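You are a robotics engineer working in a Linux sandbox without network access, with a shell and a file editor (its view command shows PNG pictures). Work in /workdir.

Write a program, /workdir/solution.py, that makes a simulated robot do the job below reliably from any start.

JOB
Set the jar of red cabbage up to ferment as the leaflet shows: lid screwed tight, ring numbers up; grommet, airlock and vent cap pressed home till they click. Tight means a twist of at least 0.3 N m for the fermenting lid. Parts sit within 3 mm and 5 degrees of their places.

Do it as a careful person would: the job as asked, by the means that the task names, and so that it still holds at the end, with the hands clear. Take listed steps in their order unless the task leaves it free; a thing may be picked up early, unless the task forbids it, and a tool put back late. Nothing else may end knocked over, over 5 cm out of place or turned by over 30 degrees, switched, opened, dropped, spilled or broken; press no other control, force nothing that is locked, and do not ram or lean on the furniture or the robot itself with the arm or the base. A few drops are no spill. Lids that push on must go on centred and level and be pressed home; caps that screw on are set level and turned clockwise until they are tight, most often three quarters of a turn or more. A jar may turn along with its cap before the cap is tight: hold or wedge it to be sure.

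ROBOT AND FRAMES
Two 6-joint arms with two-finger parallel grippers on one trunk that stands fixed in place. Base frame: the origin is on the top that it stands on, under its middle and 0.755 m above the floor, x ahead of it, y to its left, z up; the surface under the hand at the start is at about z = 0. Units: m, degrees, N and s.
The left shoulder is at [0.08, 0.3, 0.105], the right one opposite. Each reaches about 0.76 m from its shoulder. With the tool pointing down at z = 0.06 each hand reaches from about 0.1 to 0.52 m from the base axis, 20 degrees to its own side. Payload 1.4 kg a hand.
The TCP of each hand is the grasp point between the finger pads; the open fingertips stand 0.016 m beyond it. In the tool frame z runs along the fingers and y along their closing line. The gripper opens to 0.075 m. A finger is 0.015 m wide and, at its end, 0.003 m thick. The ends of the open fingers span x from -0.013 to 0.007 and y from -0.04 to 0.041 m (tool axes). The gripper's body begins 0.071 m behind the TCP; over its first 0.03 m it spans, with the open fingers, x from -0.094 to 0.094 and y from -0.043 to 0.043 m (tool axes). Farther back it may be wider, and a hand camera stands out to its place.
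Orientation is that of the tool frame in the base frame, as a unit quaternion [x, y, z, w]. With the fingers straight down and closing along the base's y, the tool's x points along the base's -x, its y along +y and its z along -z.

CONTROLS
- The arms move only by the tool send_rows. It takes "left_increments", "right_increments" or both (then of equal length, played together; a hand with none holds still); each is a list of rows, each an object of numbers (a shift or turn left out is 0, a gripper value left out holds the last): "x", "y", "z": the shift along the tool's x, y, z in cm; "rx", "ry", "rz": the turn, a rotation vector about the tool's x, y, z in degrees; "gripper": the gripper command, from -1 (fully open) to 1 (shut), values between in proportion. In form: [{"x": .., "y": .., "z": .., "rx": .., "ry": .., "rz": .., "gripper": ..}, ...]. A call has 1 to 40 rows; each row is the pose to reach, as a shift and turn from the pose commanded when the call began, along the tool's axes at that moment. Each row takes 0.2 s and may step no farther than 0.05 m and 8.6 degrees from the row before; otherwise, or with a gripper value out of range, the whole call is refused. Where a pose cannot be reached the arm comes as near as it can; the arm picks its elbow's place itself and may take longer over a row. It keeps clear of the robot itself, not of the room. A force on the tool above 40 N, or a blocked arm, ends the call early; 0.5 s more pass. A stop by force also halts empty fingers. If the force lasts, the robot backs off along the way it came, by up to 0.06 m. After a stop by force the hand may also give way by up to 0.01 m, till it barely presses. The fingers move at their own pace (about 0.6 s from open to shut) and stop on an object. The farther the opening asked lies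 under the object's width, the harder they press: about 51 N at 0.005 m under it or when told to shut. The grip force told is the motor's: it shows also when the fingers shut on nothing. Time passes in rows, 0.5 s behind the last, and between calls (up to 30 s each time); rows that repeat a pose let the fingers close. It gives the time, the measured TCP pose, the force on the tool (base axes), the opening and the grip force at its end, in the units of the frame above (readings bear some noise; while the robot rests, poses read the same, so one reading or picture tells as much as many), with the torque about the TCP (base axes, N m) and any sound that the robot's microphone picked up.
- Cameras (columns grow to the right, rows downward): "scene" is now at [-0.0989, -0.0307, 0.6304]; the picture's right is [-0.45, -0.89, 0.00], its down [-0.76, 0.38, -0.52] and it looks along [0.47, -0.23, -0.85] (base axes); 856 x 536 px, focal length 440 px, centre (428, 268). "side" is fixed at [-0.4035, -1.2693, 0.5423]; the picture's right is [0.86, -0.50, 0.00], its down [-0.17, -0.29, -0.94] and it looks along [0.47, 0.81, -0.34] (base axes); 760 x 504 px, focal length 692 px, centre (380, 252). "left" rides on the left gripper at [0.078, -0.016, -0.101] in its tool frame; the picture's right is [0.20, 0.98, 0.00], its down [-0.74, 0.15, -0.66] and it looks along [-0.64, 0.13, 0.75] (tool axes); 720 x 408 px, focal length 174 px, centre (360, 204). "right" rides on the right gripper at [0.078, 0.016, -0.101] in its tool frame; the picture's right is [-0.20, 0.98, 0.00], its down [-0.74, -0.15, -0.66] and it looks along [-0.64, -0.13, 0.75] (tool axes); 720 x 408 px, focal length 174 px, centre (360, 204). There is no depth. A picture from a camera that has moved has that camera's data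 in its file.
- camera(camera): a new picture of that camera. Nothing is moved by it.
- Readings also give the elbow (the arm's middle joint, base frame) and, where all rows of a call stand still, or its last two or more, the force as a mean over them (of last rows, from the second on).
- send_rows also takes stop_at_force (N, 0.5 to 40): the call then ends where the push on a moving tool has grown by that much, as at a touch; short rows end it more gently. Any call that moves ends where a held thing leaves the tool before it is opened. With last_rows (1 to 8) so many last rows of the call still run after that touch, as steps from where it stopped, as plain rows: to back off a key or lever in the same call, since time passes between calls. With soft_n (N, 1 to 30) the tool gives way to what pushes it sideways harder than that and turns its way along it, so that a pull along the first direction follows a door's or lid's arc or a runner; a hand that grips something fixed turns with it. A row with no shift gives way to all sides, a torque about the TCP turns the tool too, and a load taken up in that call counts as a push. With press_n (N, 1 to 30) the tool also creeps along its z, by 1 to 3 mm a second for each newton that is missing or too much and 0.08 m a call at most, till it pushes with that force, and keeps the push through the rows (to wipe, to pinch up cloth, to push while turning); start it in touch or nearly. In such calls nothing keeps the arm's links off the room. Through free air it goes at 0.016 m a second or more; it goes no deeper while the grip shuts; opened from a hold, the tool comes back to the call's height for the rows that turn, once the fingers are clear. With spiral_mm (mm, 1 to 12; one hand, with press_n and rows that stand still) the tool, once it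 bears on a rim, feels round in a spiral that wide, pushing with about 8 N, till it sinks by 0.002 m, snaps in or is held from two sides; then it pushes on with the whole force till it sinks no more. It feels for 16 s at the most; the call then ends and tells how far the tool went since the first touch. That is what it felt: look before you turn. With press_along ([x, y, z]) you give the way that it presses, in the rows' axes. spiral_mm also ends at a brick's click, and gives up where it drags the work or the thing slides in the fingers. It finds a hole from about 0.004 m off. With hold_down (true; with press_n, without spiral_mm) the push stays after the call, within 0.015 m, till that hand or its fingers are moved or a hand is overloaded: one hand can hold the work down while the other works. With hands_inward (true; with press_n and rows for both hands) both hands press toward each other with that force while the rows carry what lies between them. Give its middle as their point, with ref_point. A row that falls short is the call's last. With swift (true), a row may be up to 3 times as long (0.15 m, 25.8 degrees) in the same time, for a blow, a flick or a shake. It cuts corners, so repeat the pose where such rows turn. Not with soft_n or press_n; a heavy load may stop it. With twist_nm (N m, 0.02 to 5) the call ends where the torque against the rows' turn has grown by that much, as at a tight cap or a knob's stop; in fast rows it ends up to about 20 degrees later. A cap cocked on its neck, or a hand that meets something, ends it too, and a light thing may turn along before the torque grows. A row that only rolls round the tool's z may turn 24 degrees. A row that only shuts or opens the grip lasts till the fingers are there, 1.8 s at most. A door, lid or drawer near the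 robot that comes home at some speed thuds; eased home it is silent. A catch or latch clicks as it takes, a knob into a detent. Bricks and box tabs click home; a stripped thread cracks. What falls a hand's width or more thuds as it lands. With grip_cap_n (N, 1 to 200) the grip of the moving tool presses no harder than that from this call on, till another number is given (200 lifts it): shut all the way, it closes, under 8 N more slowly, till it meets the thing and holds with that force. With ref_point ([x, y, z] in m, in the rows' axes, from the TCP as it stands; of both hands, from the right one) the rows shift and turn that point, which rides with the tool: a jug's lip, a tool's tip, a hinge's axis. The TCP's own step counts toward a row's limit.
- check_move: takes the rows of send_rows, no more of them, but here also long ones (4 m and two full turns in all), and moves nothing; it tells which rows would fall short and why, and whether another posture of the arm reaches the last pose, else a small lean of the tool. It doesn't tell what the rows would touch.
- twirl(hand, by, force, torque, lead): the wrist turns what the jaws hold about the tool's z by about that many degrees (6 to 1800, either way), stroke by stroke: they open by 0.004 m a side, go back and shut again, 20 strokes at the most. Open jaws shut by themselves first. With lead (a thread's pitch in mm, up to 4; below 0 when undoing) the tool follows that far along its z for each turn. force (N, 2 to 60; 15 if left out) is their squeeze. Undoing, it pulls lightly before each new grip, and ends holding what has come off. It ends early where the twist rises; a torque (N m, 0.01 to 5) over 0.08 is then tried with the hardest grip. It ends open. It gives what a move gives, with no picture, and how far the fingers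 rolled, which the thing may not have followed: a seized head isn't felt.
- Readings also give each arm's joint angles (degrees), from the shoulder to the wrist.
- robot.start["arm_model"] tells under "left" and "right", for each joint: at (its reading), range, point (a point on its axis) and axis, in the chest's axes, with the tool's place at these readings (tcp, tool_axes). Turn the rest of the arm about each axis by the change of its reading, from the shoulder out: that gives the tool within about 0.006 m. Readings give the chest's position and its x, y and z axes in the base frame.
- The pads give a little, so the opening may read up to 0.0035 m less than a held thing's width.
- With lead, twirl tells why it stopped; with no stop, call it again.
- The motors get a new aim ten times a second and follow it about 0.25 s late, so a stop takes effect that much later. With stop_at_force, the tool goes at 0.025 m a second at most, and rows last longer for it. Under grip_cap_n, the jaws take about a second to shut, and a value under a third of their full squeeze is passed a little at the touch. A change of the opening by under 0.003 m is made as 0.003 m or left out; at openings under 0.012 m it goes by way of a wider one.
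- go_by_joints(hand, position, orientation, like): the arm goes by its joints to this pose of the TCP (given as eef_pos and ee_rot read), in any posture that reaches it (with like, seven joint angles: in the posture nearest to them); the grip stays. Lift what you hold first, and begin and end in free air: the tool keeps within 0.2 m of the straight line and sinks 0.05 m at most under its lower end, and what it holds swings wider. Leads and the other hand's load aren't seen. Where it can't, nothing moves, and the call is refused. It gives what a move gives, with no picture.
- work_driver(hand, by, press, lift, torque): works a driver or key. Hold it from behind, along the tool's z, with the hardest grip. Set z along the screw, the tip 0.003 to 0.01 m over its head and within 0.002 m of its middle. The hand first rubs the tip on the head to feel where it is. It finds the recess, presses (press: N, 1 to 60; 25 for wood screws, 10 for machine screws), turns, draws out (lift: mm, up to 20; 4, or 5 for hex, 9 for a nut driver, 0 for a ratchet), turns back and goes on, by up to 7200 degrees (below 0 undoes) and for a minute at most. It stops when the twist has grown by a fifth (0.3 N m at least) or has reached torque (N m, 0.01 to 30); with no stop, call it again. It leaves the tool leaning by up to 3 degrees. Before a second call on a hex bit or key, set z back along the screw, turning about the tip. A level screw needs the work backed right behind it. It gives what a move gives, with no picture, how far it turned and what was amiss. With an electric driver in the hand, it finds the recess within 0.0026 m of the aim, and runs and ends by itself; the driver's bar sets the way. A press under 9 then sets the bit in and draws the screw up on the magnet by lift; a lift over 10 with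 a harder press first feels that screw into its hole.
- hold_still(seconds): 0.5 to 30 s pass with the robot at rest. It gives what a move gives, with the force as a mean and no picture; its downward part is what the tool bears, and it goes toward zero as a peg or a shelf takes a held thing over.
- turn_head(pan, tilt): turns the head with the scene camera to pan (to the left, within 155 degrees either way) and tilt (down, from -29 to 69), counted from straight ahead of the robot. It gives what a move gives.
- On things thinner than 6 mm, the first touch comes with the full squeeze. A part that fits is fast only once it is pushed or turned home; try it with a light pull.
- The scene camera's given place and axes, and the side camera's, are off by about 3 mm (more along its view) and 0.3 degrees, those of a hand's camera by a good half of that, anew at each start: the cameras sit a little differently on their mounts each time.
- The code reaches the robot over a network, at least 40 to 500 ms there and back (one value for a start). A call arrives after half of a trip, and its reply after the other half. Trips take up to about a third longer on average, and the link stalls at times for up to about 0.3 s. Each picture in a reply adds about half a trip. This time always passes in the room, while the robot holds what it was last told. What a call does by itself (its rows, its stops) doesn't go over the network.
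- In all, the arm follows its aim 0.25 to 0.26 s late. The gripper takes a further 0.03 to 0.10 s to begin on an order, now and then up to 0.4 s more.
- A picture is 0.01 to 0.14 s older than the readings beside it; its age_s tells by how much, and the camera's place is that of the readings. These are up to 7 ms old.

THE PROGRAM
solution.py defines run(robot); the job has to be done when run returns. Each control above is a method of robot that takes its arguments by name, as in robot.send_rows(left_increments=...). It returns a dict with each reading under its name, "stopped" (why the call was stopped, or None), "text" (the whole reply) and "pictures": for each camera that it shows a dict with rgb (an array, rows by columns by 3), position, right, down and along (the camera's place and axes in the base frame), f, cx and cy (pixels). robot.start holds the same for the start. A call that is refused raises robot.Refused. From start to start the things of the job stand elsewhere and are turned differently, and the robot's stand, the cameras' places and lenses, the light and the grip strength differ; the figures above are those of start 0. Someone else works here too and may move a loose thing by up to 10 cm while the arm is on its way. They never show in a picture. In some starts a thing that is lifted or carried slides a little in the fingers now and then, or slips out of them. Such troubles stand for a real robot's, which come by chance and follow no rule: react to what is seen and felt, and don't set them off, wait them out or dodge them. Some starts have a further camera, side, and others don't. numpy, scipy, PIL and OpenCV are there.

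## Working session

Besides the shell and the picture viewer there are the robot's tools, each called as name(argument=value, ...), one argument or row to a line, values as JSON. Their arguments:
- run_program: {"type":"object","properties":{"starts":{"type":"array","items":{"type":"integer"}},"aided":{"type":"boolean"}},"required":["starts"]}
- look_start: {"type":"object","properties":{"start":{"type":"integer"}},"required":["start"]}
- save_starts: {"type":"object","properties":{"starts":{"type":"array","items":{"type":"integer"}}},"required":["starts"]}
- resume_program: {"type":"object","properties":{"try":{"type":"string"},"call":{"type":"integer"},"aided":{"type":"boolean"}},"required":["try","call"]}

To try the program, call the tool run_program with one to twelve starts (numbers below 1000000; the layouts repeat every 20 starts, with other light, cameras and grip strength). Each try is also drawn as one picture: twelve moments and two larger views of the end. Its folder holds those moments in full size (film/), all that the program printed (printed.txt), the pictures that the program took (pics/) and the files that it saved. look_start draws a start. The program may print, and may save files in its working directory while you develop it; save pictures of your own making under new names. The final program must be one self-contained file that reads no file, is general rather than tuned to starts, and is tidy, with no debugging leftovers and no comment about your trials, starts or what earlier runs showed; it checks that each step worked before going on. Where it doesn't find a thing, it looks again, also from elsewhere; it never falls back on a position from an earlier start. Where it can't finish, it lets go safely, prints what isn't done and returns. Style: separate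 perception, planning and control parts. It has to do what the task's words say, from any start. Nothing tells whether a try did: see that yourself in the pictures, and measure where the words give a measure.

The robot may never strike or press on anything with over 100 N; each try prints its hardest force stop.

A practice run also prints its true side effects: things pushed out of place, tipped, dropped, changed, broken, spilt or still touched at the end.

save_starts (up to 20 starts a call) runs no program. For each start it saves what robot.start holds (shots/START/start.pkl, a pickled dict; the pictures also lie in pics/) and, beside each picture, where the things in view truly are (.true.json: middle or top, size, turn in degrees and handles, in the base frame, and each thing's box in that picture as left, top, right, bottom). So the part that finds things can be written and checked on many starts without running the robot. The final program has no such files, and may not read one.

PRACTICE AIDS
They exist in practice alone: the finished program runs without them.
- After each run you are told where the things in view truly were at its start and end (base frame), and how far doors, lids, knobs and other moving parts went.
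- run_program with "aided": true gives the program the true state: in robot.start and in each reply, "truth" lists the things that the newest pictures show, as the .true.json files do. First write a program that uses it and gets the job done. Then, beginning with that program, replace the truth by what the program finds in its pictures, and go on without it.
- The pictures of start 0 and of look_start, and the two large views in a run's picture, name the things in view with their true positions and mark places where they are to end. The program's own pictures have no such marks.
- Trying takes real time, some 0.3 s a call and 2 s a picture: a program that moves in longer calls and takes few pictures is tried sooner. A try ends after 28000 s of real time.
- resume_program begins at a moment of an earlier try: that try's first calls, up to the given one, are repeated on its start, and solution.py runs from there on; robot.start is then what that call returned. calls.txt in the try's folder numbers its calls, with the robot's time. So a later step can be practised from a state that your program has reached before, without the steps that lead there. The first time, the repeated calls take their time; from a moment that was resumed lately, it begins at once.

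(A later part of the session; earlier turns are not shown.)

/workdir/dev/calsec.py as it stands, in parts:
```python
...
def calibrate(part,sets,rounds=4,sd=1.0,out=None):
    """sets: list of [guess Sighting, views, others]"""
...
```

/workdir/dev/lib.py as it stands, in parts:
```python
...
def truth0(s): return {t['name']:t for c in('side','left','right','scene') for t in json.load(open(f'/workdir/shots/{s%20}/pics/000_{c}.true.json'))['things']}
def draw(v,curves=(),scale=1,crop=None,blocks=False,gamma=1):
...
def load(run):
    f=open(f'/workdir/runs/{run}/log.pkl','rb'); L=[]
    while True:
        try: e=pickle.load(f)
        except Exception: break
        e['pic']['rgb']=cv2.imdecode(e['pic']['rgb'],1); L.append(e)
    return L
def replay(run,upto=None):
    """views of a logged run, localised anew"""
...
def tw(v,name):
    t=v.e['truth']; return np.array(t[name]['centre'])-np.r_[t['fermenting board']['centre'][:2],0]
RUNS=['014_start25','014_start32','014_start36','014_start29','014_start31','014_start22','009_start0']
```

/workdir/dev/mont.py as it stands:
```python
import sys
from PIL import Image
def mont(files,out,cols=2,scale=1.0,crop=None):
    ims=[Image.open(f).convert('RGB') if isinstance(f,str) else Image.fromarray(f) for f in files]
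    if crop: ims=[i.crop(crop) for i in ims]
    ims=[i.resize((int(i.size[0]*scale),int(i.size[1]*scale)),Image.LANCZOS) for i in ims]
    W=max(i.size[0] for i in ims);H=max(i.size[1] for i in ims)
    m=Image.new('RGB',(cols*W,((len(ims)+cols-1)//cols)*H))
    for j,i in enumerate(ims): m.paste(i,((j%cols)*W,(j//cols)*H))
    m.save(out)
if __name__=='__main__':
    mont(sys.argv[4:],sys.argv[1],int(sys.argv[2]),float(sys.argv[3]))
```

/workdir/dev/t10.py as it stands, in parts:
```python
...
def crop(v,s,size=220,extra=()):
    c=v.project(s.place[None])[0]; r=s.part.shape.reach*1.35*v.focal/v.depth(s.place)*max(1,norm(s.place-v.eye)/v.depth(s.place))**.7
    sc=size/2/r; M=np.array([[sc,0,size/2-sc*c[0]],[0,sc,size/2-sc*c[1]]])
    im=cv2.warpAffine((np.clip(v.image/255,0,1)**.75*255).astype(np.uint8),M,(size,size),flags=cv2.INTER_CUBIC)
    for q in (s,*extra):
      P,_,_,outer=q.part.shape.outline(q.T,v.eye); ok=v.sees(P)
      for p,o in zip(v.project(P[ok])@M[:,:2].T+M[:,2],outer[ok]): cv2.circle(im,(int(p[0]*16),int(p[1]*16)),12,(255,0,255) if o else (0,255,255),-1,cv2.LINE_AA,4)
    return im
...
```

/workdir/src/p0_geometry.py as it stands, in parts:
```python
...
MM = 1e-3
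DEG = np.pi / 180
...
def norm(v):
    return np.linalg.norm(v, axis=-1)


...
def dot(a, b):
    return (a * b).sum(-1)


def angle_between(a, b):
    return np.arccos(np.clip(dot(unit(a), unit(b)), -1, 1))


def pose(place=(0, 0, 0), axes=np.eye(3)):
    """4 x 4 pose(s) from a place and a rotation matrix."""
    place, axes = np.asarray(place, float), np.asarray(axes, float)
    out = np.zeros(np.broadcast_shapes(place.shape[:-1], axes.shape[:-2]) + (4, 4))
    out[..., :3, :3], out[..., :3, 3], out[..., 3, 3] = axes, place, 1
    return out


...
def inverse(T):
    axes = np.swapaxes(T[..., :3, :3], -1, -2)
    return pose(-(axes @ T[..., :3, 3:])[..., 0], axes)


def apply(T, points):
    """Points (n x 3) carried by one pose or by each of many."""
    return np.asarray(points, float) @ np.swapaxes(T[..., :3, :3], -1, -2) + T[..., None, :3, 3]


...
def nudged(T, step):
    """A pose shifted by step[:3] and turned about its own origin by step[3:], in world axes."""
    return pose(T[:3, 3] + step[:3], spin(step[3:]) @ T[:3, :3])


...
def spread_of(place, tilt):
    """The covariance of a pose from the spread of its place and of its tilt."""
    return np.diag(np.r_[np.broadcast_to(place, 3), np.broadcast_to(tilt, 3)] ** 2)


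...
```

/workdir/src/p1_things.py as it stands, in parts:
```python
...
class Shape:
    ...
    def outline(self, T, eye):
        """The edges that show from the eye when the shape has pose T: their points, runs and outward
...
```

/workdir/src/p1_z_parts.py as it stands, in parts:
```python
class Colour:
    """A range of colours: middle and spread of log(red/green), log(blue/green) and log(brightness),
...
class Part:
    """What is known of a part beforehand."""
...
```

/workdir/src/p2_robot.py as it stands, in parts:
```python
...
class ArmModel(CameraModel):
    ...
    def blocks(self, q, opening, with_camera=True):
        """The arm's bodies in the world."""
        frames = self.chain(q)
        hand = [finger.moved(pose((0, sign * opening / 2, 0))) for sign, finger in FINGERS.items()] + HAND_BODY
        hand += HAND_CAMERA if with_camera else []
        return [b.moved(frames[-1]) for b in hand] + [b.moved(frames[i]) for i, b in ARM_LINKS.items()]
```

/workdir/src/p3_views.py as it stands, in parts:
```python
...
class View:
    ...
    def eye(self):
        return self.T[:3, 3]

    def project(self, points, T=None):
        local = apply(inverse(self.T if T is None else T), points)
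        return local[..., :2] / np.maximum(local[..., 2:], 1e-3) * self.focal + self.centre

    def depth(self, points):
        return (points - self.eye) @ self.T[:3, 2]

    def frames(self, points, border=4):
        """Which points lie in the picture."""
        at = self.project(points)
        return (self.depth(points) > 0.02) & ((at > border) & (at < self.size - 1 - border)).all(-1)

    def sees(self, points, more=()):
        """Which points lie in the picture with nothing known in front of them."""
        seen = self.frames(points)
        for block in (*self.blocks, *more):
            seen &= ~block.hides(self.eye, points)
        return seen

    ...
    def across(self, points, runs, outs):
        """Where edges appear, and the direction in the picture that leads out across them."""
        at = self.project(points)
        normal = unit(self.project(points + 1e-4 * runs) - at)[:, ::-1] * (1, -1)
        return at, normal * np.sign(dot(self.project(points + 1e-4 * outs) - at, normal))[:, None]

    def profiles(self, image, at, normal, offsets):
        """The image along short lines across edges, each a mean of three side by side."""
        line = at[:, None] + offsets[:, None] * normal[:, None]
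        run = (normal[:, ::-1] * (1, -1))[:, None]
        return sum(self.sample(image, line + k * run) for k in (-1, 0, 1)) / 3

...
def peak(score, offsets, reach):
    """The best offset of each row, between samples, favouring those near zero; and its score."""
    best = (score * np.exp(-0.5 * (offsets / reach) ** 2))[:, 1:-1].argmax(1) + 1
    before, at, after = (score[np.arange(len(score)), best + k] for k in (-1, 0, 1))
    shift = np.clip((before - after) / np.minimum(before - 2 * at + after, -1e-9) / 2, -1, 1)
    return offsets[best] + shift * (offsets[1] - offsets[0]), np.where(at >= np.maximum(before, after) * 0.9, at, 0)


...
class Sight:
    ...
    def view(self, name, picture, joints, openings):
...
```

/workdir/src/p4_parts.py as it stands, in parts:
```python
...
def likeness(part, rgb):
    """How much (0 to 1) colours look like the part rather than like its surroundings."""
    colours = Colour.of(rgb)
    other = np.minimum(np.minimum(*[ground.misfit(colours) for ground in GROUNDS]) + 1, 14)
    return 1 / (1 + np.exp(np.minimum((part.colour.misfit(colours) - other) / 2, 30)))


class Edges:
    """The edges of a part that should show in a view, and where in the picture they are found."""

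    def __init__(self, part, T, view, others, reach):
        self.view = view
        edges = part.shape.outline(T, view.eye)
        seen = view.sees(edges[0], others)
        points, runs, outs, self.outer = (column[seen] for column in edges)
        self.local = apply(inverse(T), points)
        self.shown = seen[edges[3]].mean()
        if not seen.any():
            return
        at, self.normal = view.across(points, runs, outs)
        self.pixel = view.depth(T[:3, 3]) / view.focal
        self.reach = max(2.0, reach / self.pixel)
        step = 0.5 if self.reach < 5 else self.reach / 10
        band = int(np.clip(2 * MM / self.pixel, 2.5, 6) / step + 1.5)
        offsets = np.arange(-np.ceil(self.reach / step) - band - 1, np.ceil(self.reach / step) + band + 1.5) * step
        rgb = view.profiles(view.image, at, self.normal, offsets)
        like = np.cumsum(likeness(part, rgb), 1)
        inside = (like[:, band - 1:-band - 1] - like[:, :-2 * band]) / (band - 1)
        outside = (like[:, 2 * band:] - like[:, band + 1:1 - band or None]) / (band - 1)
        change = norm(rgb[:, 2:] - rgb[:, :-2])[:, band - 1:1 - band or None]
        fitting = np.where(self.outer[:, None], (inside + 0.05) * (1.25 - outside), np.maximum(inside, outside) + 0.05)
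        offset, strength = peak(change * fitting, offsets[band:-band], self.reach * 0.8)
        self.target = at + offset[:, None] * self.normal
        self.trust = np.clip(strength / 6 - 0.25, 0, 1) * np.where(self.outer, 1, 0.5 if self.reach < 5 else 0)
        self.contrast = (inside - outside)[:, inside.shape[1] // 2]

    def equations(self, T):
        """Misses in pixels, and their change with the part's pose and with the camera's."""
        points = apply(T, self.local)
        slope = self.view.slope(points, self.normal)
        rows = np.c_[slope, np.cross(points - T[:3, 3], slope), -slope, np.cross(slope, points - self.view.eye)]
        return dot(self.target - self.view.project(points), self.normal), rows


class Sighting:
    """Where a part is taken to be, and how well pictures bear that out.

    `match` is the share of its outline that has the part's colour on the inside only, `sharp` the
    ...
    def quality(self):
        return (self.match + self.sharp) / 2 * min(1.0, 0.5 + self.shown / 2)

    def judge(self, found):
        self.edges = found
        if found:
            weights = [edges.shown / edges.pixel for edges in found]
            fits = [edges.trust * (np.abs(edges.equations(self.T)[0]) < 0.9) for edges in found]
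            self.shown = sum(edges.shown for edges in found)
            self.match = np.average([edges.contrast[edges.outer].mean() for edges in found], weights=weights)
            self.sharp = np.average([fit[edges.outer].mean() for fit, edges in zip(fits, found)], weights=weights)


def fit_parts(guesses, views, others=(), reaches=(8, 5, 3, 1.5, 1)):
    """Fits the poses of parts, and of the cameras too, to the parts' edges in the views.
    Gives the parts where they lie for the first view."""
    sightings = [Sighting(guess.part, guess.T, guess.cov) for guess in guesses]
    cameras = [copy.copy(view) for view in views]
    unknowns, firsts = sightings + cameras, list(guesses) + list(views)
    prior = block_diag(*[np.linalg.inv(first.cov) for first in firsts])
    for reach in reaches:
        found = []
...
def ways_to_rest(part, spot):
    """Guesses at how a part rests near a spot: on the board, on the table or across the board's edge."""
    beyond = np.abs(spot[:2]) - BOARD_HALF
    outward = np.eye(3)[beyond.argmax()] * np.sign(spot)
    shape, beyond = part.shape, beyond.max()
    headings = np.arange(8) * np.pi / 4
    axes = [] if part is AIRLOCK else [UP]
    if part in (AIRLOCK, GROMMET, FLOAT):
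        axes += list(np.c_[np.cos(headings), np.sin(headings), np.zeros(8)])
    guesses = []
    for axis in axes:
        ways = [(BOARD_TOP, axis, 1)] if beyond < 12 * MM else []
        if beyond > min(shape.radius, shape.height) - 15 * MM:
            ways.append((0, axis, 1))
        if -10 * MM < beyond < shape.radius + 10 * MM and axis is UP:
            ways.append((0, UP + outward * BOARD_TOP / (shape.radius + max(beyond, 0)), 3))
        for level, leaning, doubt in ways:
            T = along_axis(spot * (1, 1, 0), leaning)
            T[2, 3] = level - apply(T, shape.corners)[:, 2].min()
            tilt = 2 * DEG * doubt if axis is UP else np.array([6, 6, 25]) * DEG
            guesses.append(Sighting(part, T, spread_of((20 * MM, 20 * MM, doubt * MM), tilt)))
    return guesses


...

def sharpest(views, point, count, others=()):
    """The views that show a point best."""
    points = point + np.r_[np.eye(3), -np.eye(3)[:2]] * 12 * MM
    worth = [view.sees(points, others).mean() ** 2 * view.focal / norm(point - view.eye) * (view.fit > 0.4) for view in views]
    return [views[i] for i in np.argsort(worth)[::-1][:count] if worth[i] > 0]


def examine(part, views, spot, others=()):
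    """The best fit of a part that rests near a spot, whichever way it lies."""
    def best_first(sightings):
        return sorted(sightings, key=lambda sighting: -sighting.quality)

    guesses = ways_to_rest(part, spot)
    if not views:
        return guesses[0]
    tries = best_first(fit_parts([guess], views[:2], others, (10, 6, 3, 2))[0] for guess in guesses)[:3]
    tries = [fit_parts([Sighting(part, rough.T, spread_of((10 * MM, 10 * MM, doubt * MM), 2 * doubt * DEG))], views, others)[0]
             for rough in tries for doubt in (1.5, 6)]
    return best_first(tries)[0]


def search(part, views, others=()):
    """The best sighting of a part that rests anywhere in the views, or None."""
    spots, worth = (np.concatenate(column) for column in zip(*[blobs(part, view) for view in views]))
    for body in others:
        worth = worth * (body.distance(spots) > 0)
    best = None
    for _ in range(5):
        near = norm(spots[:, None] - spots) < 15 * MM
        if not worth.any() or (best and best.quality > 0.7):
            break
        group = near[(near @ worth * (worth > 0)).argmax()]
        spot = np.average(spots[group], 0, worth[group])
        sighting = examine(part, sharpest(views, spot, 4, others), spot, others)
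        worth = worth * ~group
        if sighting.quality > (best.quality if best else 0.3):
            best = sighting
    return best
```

```bash
cd /workdir && cat > dev/t14.py <<'E'
from lib import *
from t10 import crop
ims=[]
for run,p in (('014_start25',WEIGHT),('014_start36',WEIGHT),('014_start25',CAP),('014_start32',GROMMET),('014_start29',FLOAT)):
    S,V=replay(run,12); s=search(p,V); print(run,p.name,(s.world_T[:3,3]-tw(V[-1],p.name))*1e3,s.axis,s.quality)
    g=fit_parts([Sighting(p,pose(tw(V[-1],p.name)),spread_of(.001,.02))],sharpest(V,s.place,4))[0]; print('   from truth',g.match,g.sharp,[(e.view.name,(np.sqrt(np.diag(e.view.cov))[:3]*1e3).round(1)) for e in g.edges])
    for q in (s,g):
        q.T=q.world_T; row=[crop(e.view,q) for e in q.edges]; ims+=row+[np.zeros((220,220,3),np.uint8)]*(4-len(row))
mont(ims,'v/a.png',8)
E
python3 dev/t14.py
```

```text
014_start25 stoneware weight [ 9.125  0.853 -4.041] [0.21  0.025 0.977] 0.4597372685975097
   from truth 0.5721962308642488 0.5905727742922215 [('scene', array([2.1, 4.1, 2.3])), ('scene', array([1.7, 3.6, 1.8])), ('left', array([2.7, 1.8, 7.4])), ('right', array([2.2, 2.2, 4.1]))]
014_start36 stoneware weight [ 5.01  -4.598 -2.605] [ 0.086 -0.13   0.988] 0.6864089070553273
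   from truth 0.6768337600351563 0.7302396785975656 [('left', array([1.9, 3.4, 5.2])), ('left', array([1.3, 1.8, 2. ])), ('left', array([1. , 3.7, 2.2])), ('left', array([1. , 1.6, 1.9]))]
014_start25 vent cap [ 1.485 -1.334 -3.591] [-0.008 -0.003  1.   ] 0.8221060394816173
   from truth 0.8149211725138081 0.8195794924002842 [('right', array([1.2, 1.4, 1.6])), ('scene', array([1.7, 3.6, 1.8])), ('scene', array([2.1, 4.1, 2.3])), ('left', array([0.9, 1.4, 2. ]))]
014_start32 grommet [ 3.657 -0.599  3.433] [-0.571  0.474  0.67 ] 0.7287482329379884
   from truth 0.7082764013227225 0.7314268277132655 [('left', array([0.9, 2.9, 1.7])), ('scene', array([1.7, 3.5, 2.3])), ('scene', array([2.4, 4.1, 3.5]))]
014_start29 airlock float [ 6.406 -4.339 -8.794] [ 0.702 -0.607 -0.371] 0.744752283077017
   from truth 0.7821142193902884 0.7550950285119393 [('scene', array([2. , 4. , 1.9])), ('scene', array([1.6, 3.6, 1.5])), ('left', array([0.9, 1.7, 1.9]))]
```

View /workdir/v/a.png

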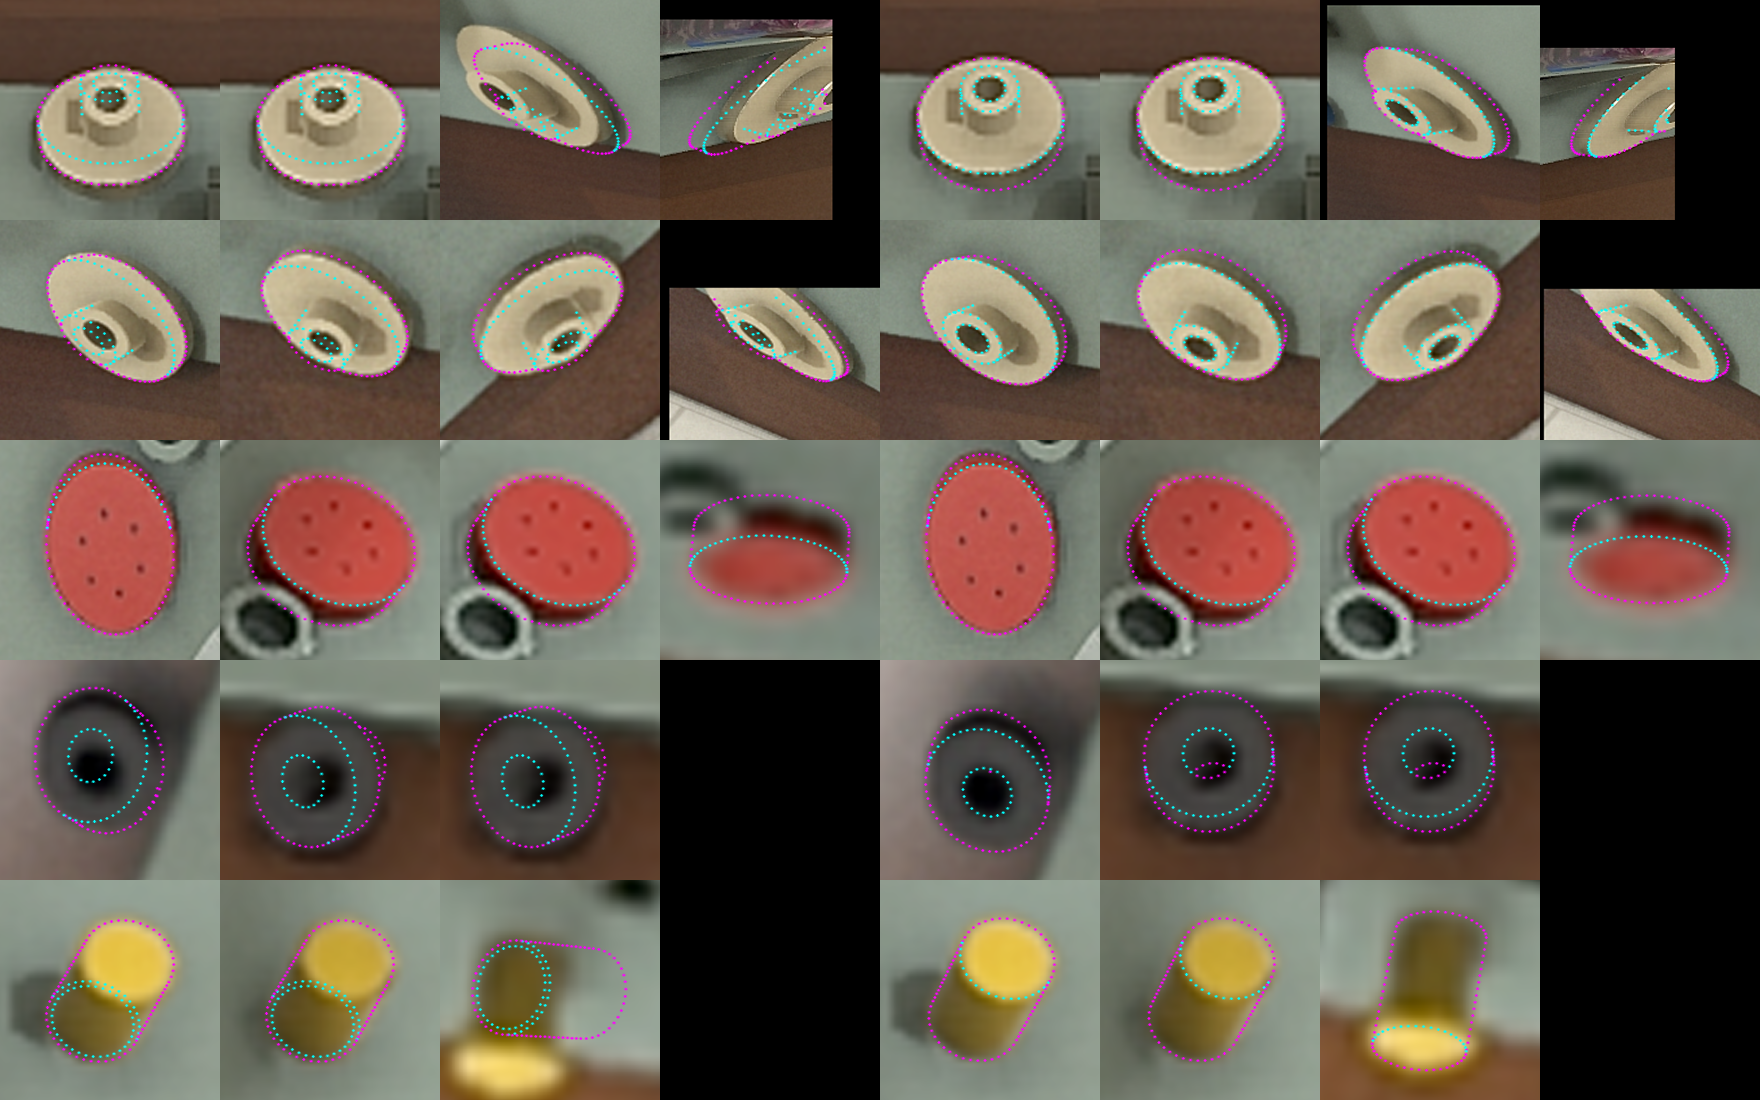

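```bash
cd /workdir && python3 - <<'E'
s=open('src/p4_parts.py').read()
a=s.index('class Edges:'); b=s.index('    def equations(self, T):')
s=s[:a]+'''class Edges:
    """The edges of a part that should show in a view, and where in the picture they are found."""

    def __init__(self, part, T, view, others, reach):
        self.view = view
        edges = part.shape.outline(T, view.eye)
        seen = view.sees(edges[0], others)
        points, runs, outs, self.outer = (column[seen] for column in edges)
        self.shown = seen[edges[3]].mean()
        if not self.shown:
            return
        self.local = apply(inverse(T), points)
        at, self.normal = view.across(points, runs, outs)
        self.pixel = view.depth(T[:3, 3]) / view.focal
        self.reach = max(2.0, reach / self.pixel)
        step = max(0.5, self.reach / 30)
        band = int(np.clip(2 * MM / self.pixel, 2.5, 6) / step + 1.5)
        offsets = np.arange(-np.ceil(self.reach / step) - band - 1, np.ceil(self.reach / step) + band + 1.5) * step
        rgb = view.profiles(view.image, at, self.normal, offsets)
        like = np.cumsum(likeness(part, rgb), 1)
        inside = (like[:, band - 1:-band - 1] - like[:, :-2 * band]) / (band - 1)
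        outside = (like[:, 2 * band:] - like[:, band + 1:1 - band]) / (band - 1)
        change = norm(rgb[:, 2:] - rgb[:, :-2])[:, band - 1:1 - band]
        fitting = np.where(self.outer[:, None], (0.4 + 0.6 * inside) * (1 - 0.4 * outside),
                           0.25 + 0.5 * np.maximum(inside, outside))
        self.offsets = offsets[band:-band]
        self.score = np.sqrt(change / (change + 40)) * fitting
        offset, strength = peak(np.sqrt(change) * fitting, self.offsets, 0.8 * self.reach)
        self.target = at + offset[:, None] * self.normal
        self.trust = np.clip(strength / 1.2 - 0.7, 0, 1)
        self.contrast = (inside - outside)[:, inside.shape[1] // 2]

    def rate(self, T, steps, blur):
        """How well the picture's edges would agree with the part after each of many steps from pose T."""
        shifts = steps @ self.equations(T)[1][:, :6].T
        step = self.offsets[1] - self.offsets[0]
        score = cv2.GaussianBlur(self.score.astype(np.float32), (0, 1), blur / self.pixel / step)
        index = np.clip((shifts - self.offsets[0]) / step + 0.5, 0, len(self.offsets) - 1).astype(int)
        return score[np.arange(len(score)), index].mean(1) * self.shown

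'''+s[b:]
s=s.replace('''            self.sharp = np.average([fit[edges.outer].mean() for fit, edges in zip(fits, found)], weights=weights)
''','''            self.sharp = np.average([fit.mean() for fit in fits], weights=weights)
''')
s=s.replace('''def fit_parts(guesses, views, others=(), reaches=(8, 5, 3, 1.5, 1)):''','''def roughly(guess, views, others=()):
    """The pose, of those that the guess allows, at which most of the part's edges show in the views."""
    rng = np.random.default_rng(0)
    found = [Edges(guess.part, guess.T, view, others, 14 * MM) for view in views]
    found = [edges for edges in found if edges.shown > 0.08]
    mean, spread, prior = np.zeros(6), guess.cov, np.linalg.inv(guess.cov)
    for blur in (1.2, 0.8, 0.5) if found else ():
        steps = rng.multivariate_normal(mean, spread, 700)
        score = sum(edges.rate(guess.T, steps, blur * MM) for edges in found) / sum(edges.shown for edges in found)
        elite = steps[np.argsort(0.002 * dot(steps, steps @ prior) - score)[:15]]
        mean, spread = elite[:8].mean(0), np.cov(elite.T) + 0.1 * spread
    return Sighting(guess.part, nudged(guess.T, mean), guess.cov)


def fit_parts(guesses, views, others=(), reaches=(3, 2, 1.2, 1)):''')
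s=s.replace('return (self.match + self.sharp) / 2 *','return (0.4 * self.match + 0.6 * self.sharp) *')
a=s.index('def sharpest('); b=s.index('def search(')
s=s[:a]+'''def sharpest(views, point, count, others=()):
    """The views that show a point best, each from another direction."""
    points = point + np.r_[np.eye(3), -np.eye(3)[:2]] * 12 * MM
    worth = np.array([view.sees(points, others).mean() ** 2 * view.focal / norm(point - view.eye) * (view.fit > 0.5)
                      for view in views]) * np.linspace(0.8, 1, len(views))
    rays = np.array([view.eye - point for view in views])
    chosen = []
    while len(chosen) < count and worth.any():
        chosen.append(worth.argmax())
        worth *= np.clip(angle_between(rays, rays[chosen[-1]]) / (30 * DEG) - 0.1, 0, 1)
    return [views[i] for i in chosen]


def examine(part, views, spot, others=()):
    """The best fit of a part that rests near a spot, whichever way it lies."""
    def best_first(sightings):
        return sorted(sightings, key=lambda sighting: -sighting.quality)

    guesses = ways_to_rest(part, spot)
    if not views:
        return guesses[0]
    tries = best_first(fit_parts([roughly(guess, views[:3], others)], views[:3], others, (3, 1.5))[0] for guess in guesses)
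    tries = [fit_parts([Sighting(part, rough.T, spread_of((6 * MM, 6 * MM, doubt * MM), 2 * doubt * DEG))], views, others)[0]
             for rough in tries[:2] for doubt in (1.5, 6)]
    return best_first(tries)[0]


'''+s[b:]
s=s.replace('spread_of((20 * MM, 20 * MM, doubt * MM), tilt)','spread_of((6 * MM, 6 * MM, doubt * MM), tilt)').replace('np.array([6, 6, 25]) * DEG','np.array([5, 5, 15]) * DEG')
open('src/p4_parts.py','w').write(s)
E
time python3 dev/t10.py
```

```text
014_start25 | plate q0.95,0.94 e1.9 t0/0 0.2s |  ring q0.73,0.74 e2.3 t1/0 0.4s | t cap q0.83,0.92 e2.7 t2/0 0.3s | float q0.93,0.95 e0.3 t0/0 0.6s | eight q0.51,0.73 e0.4 t0/0 0.3s | g lid q0.93,0.91 e1.6 t0/0 0.3s | rlock q0.59,0.75 e1.4 t89/90 1.4s | ommet q0.87,0.90 e6.7 t1/0 0.5s
014_start32 | plate q0.95,0.94 e2.5 t1/0 0.2s |  ring q0.50,0.64 e0.7 t2/0 0.7s | t cap q0.83,0.93 e3.3 t3/0 0.3s | float q0.60,0.77 e2.5 t88/88 0.9s | eight q0.66,0.86 e1.5 t1/0 0.4s | g lid q0.88,0.85 e1.0 t0/0 0.3s | rlock q0.69,0.72 e3.1 t92/90 0.6s | ommet q0.65,0.85 e2.3 t6/0 0.5s
014_start36 | plate q0.93,0.92 e1.6 t1/0 0.2s |  ring q0.89,0.94 e0.9 t0/0 0.2s | t cap q0.88,0.98 e3.6 t3/0 0.2s | float q0.90,1.00 e4.9 t93/90 0.3s | eight q0.73,0.90 e0.9 t1/0 0.3s | g lid q0.88,0.88 e1.5 t0/0 0.3s | rlock q0.71,0.88 e2.3 t92/91 0.6s | ommet q0.58,0.66 e1.8 t1/0 1.3s
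014_start29 | plate q0.94,0.91 e0.6 t1/0 0.2s |  ring q0.83,0.89 e1.5 t1/0 0.2s | t cap q0.58,0.70 e3.9 t1/0 0.2s | float q0.78,0.95 e0.7 t4/0 0.4s | eight q0.83,0.95 e1.2 t10/13 0.4s | g lid q0.88,0.91 e1.4 t0/0 0.3s | rlock q0.79,0.79 e0.8 t91/90 0.5s | ommet q0.92,0.92 e2.0 t2/0 0.6s
014_start31 | plate q0.98,0.93 e0.8 t1/0 0.2s |  ring q0.82,0.92 e0.3 t23/24 0.4s | t cap q0.79,0.91 e0.5 t18/20 0.4s | float NONE | eight q0.61,0.79 e4.0 t13/16 0.4s | g lid q0.90,0.89 e1.7 t0/0 0.3s | rlock q0.84,0.87 e3.2 t90/90 0.6s | ommet q0.48,0.62 e4.7 t6/0 2.7s
014_start22 | plate q0.78,0.72 e3.2 t10/13 0.4s |  ring q0.75,0.81 e0.8 t2/0 0.2s | t cap q0.87,0.98 e1.8 t4/0 0.2s | float q0.95,1.00 e2.0 t0/0 0.7s | eight q0.70,0.92 e1.5 t0/0 0.3s | g lid q0.89,0.67 e1.5 t3/0 0.5s | rlock q0.77,0.88 e0.2 t89/90 0.5s | ommet q0.75,0.87 e1.3 t2/0 0.6s
009_start0 | plate q0.92,0.92 e0.5 t15/15 0.2s |  ring q0.83,0.93 e2.7 t23/24 0.4s | t cap q0.84,0.95 e0.7 t29/31 0.4s | float q0.82,0.99 e2.4 t5/0 0.5s | eight q0.65,0.93 e2.6 t0/0 0.3s | g lid q0.88,0.93 e2.2 t0/0 0.4s | rlock q0.75,0.92 e2.1 t91/90 0.6s | ommet q0.65,0.88 e0.3 t3/0 0.6s
real	0m39.278s
user	0m53.203s
sys	0m0.602s
```

```bash
cd /workdir
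cat > dev/t15.py <<'E'
from lib import *
names=[p.name for p in PARTS]
for s in range(20):
    T=[t for c in('side','left','right','scene') for t in json.load(open(f'/workdir/shots/{s}/pics/000_{c}.true.json'))['things']] if os.path.exists(f'/workdir/shots/{s}/pics/000_side.true.json') else []
    b=np.array([t for t in T if t['name']=='fermenting board'][0]['centre'])*(1,1,0); seen=set(); line=f'{s} '
    for t in T:
        k=(t['name'],tuple(t['centre']))
        if k in seen or t['name'] in names+['leaflet','fermenting board','jar of red cabbage','dinner candle']: continue
        seen.add(k); line+=' %s%s%s'%(t['name'][:9],((np.array(t['centre'])-b)*1e3).round().astype(int).tolist(),'' if s else t.get('size'))
    if s<8: print(line)
for s in range(20):
    t=truth0(s); b=np.array(t['fermenting board']['centre'])*(1,1,0)
    print('%2d'%s,(b[:2]*1e3).round().astype(int),' '.join('%s(%d,%d|%d%s)'%(n.split()[-1][:2],*((np.array(t[n]['centre'])-b)[:2]*1e3).round(),t[n]['tilt'],'y%d'%t[n]['yaw'] if t[n]['tilt']>60 else '') if n in t else '-' for n in names))
E
python3 dev/t15.py
```

```text
0  candlesti[348, 373, 70][0.09, 0.09, 0.14] candlesti[385, 533, 70][0.09, 0.09, 0.14] serving t[280, -448, 22]None
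1  candlesti[393, 389, 70] candlesti[378, 550, 70] serving t[344, -566, 22]
2  serving t[314, -444, 22] candlesti[367, 370, 70] salt shak[305, -553, 60] pepper sh[356, -545, 60]
3  candlesti[345, 389, 70] candlesti[349, 544, 70]
4  salt shak[266, -541, 60] serving t[345, -465, 22] candlesti[377, 377, 70] pepper sh[309, -569, 60]
5  candlesti[375, 415, 70] candlesti[391, 542, 70] serving t[353, -520, 22]
6  candlesti[367, 399, 70] candlesti[379, 539, 70] serving t[335, -589, 22]
7  candlesti[349, 374, 70] serving t[350, -442, 22] candlesti[401, 558, 70]
 0 [ 300 -170] pl(-137,209|15) we(59,99|0) li(5,305|0) ri(-12,-316|24) gr(-79,27|0) ai(-54,-457|90y-76) fl(-99,-187|0) ca(126,-30|31)
 1 [300 -70] pl(-101,118|0) we(104,171|0) li(-68,274|0) ri(-3,-200|0) gr(-14,-128|0) ai(100,-149|90y-162) fl(-99,-218|0) ca(-86,-279|0)
 2 [300  30] pl(143,-12|13) we(102,131|0) li(-79,293|0) ri(82,-253|0) gr(-44,-293|0) ai(-15,-217|90y-110) fl(-119,-56|0) ca(-40,-88|0)
 3 [300 -70] pl(-22,138|0) we(101,173|0) li(-101,257|0) ri(-116,-172|0) gr(15,-103|0) ai(113,-235|90y-59) fl(24,-175|0) ca(46,-250|0)
 4 [300  30] pl(-51,101|0) we(149,69|12) li(-44,231|0) ri(9,-331|15) gr(-91,-255|0) ai(115,-24|90y134) fl(101,-85|0) ca(54,-224|0)
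 5 [300 -70] pl(-104,71|0) we(86,99|0) li(-45,262|0) ri(94,-18|0) gr(-139,-65|0) ai(27,-180|90y39) fl(136,-130|0) ca(-34,-228|0)
 6 [250 -20] pl(-117,186|0) we(140,126|14) li(13,325|13) ri(-91,-245|0) gr(134,-87|90y106) ai(3,-104|90y120) fl(-25,-211|0) ca(73,-263|0)
 7 [300 -70] pl(-55,135|0) we(129,54|19) li(-67,249|0) ri(-129,-124|21) gr(-114,-57|0) ai(183,-146|90y-20) fl(12,-196|0) ca(95,-34|0)
 8 [300 -70] pl(-128,232|21) we(136,74|15) li(-5,292|0) ri(4,-111|0) gr(80,-65|0) ai(-46,100|90y161) fl(-64,-227|0) ca(81,-298|0)
 9 [300 -20] pl(-97,80|0) we(145,192|13) li(-19,212|0) ri(-54,-164|0) gr(-89,-56|0) ai(-204,-30|90y134) fl(-70,-262|0) ca(89,-65|0)
10 [300  30] pl(-85,137|0) we(128,187|19) li(-43,329|12) ri(114,-104|0) gr(67,-223|0) ai(-97,-19|90y-158) fl(58,-279|0) ca(-42,-257|0)
11 [250 -70] pl(-100,211|0) we(135,137|16) li(0,245|0) ri(126,-130|24) gr(56,-172|0) ai(79,-404|90y117) fl(-102,-295|0) ca(137,-254|20)
12 [300 130] pl(-103,67|0) we(118,74|0) li(-47,206|0) ri(-87,-282|0) gr(-136,-53|0) ai(94,-219|90y-17) fl(-145,-161|88y-73) ca(70,-302|0)
13 [300 -70] pl(-116,237|0) we(111,175|0) li(-79,133|0) ri(124,-252|26) gr(71,-174|0) ai(144,-188|95y-90) fl(21,-249|0) ca(41,-316|30)
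14 [300 130] pl(-55,135|0) we(51,230|0) li(-88,237|0) ri(103,-18|0) gr(25,-205|0) ai(-38,-281|90y-4) fl(7,-156|0) ca(-118,-224|0)
15 [300 -70] pl(-118,235|0) we(88,111|0) li(8,304|0) ri(102,-47|0) gr(65,-174|0) ai(-43,-149|90y175) fl(59,-224|0) ca(-35,-334|0)
16 [300  30] pl(-15,-113|0) we(100,123|0) li(-20,284|0) ri(111,-173|0) gr(140,-42|0) ai(76,-294|91y-48) fl(-139,-248|90y-55) ca(3,-210|0)
17 [300 -20] pl(-106,201|0) we(127,199|20) li(6,304|0) ri(-25,-160|0) gr(-46,-290|0) ai(143,-90|96y-79) fl(63,-98|0) ca(-119,-117|0)
18 [300  30] pl(10,-152|0) we(113,79|0) li(-66,294|0) ri(-90,-94|0) gr(-104,-195|0) ai(109,-293|90y-79) fl(-92,-3|0) ca(124,-191|36)
19 [250 -20] pl(-112,216|0) we(19,107|0) li(0,245|0) ri(101,-103|0) gr(-91,-236|0) ai(93,-284|91y-14) fl(133,-38|0) ca(-26,-323|22)
```

```bash
cd /workdir && cat > dev/t16.py <<'E'
from lib import *
ims=[]; a=np.linspace(0,2*np.pi,40,endpoint=False)
def circ(r,z): return np.c_[r*np.cos(a),r*np.sin(a),z+0*a]*MM
for run in ('014_start25','014_start36','009_start0'):
    S,V=replay(run); c=np.array([0,0,.125])
    for v in sharpest([v for v in V if v.frames(circ(48,137)).all()],c+(0,0,.03),2):
        uv=v.project(np.r_[circ(50,140),circ(50,85)]); m=(uv.min(0)+uv.max(0))/2; r=np.ptp(uv,axis=0).max()/2
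        ims.append(draw(v,[(circ(37,137),(255,0,0)),(circ(40,137),(0,0,255)),(circ(40,119),(0,255,255)),(circ(35,95),(0,255,0))],290/r,crop=(*(m-r),*(m+r)),gamma=.8))
mont(ims,'v/a.png',3)
E
python3 dev/t16.py
```

```text
(no output)
```

View /workdir/v/a.png

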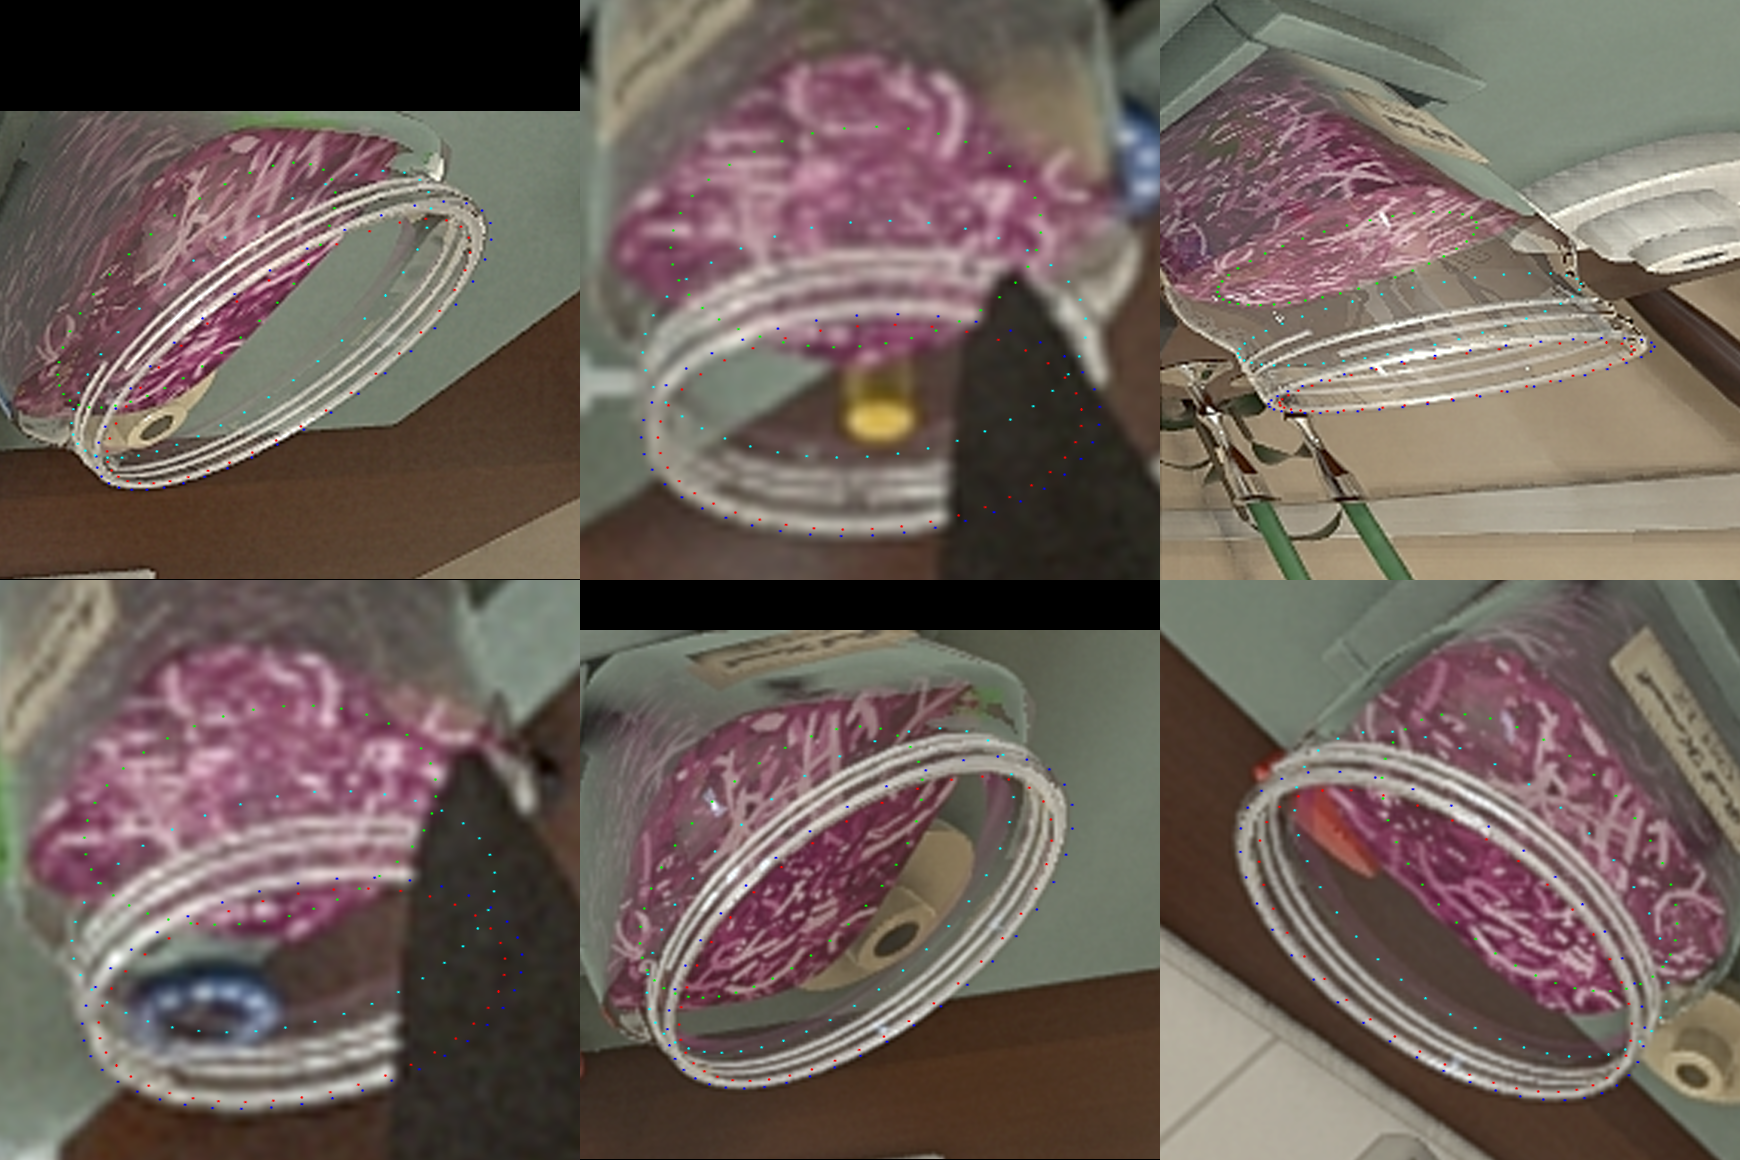

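```bash
cd /workdir && cat > dev/t17.py <<'E'
from calsec import *
from calcol import surface_colours,stats
J=Part('jar',[(36.8,0),(39,0),(39,2.2),(36.8,2.2)],Colour((0.02,-0.09,0.15),(0.07,0.05,0.3),(0,0.05)))
sets=[]
for run in RUNS:
    S,V=replay(run)
    for v in V: v.blocks=v.blocks[3:]
    c=np.array([0,0,.1359]); sets.append([Sighting(J,pose(c),spread_of((.0005,.0005,.0005),.002)),sharpest(V[3:],c,6),()])
Ss=calibrate(J,sets)
print(np.array([s.world_T[:3,3]*1e3 for s in Ss]),[round(s.match,2) for s in Ss])
ims=[]
for s in Ss[:6]: s.T=s.world_T; ims.append(crop(s.edges[0].view,s,500))
mont(ims,'v/a.png',3)
E
python3 dev/t17.py
```

```text
jar [(38.1, -0.0), (39.6, -0.0), (39.5, 2.2), (38.2, 2.2)] 
   sd [(0.0, 0.0), (0.0, 0.0), (0.0, 0.0), (0.0, 0.0)] q [0.76 0.73 0.78 0.78 0.82 0.84 0.69]
[[ -0.02   -0.149 135.947]
 [ -0.07    0.097 136.036]
 [ -0.072  -0.058 136.193]
 [  0.128  -0.063 135.657]
 [ -0.19    0.156 136.053]
 [ -0.216  -0.358 135.966]
 [  0.105   0.033 136.084]] [np.float64(0.49), np.float64(0.26), np.float64(0.32), np.float64(0.36), np.float64(0.38), np.float64(0.34), np.float64(0.49)]
```

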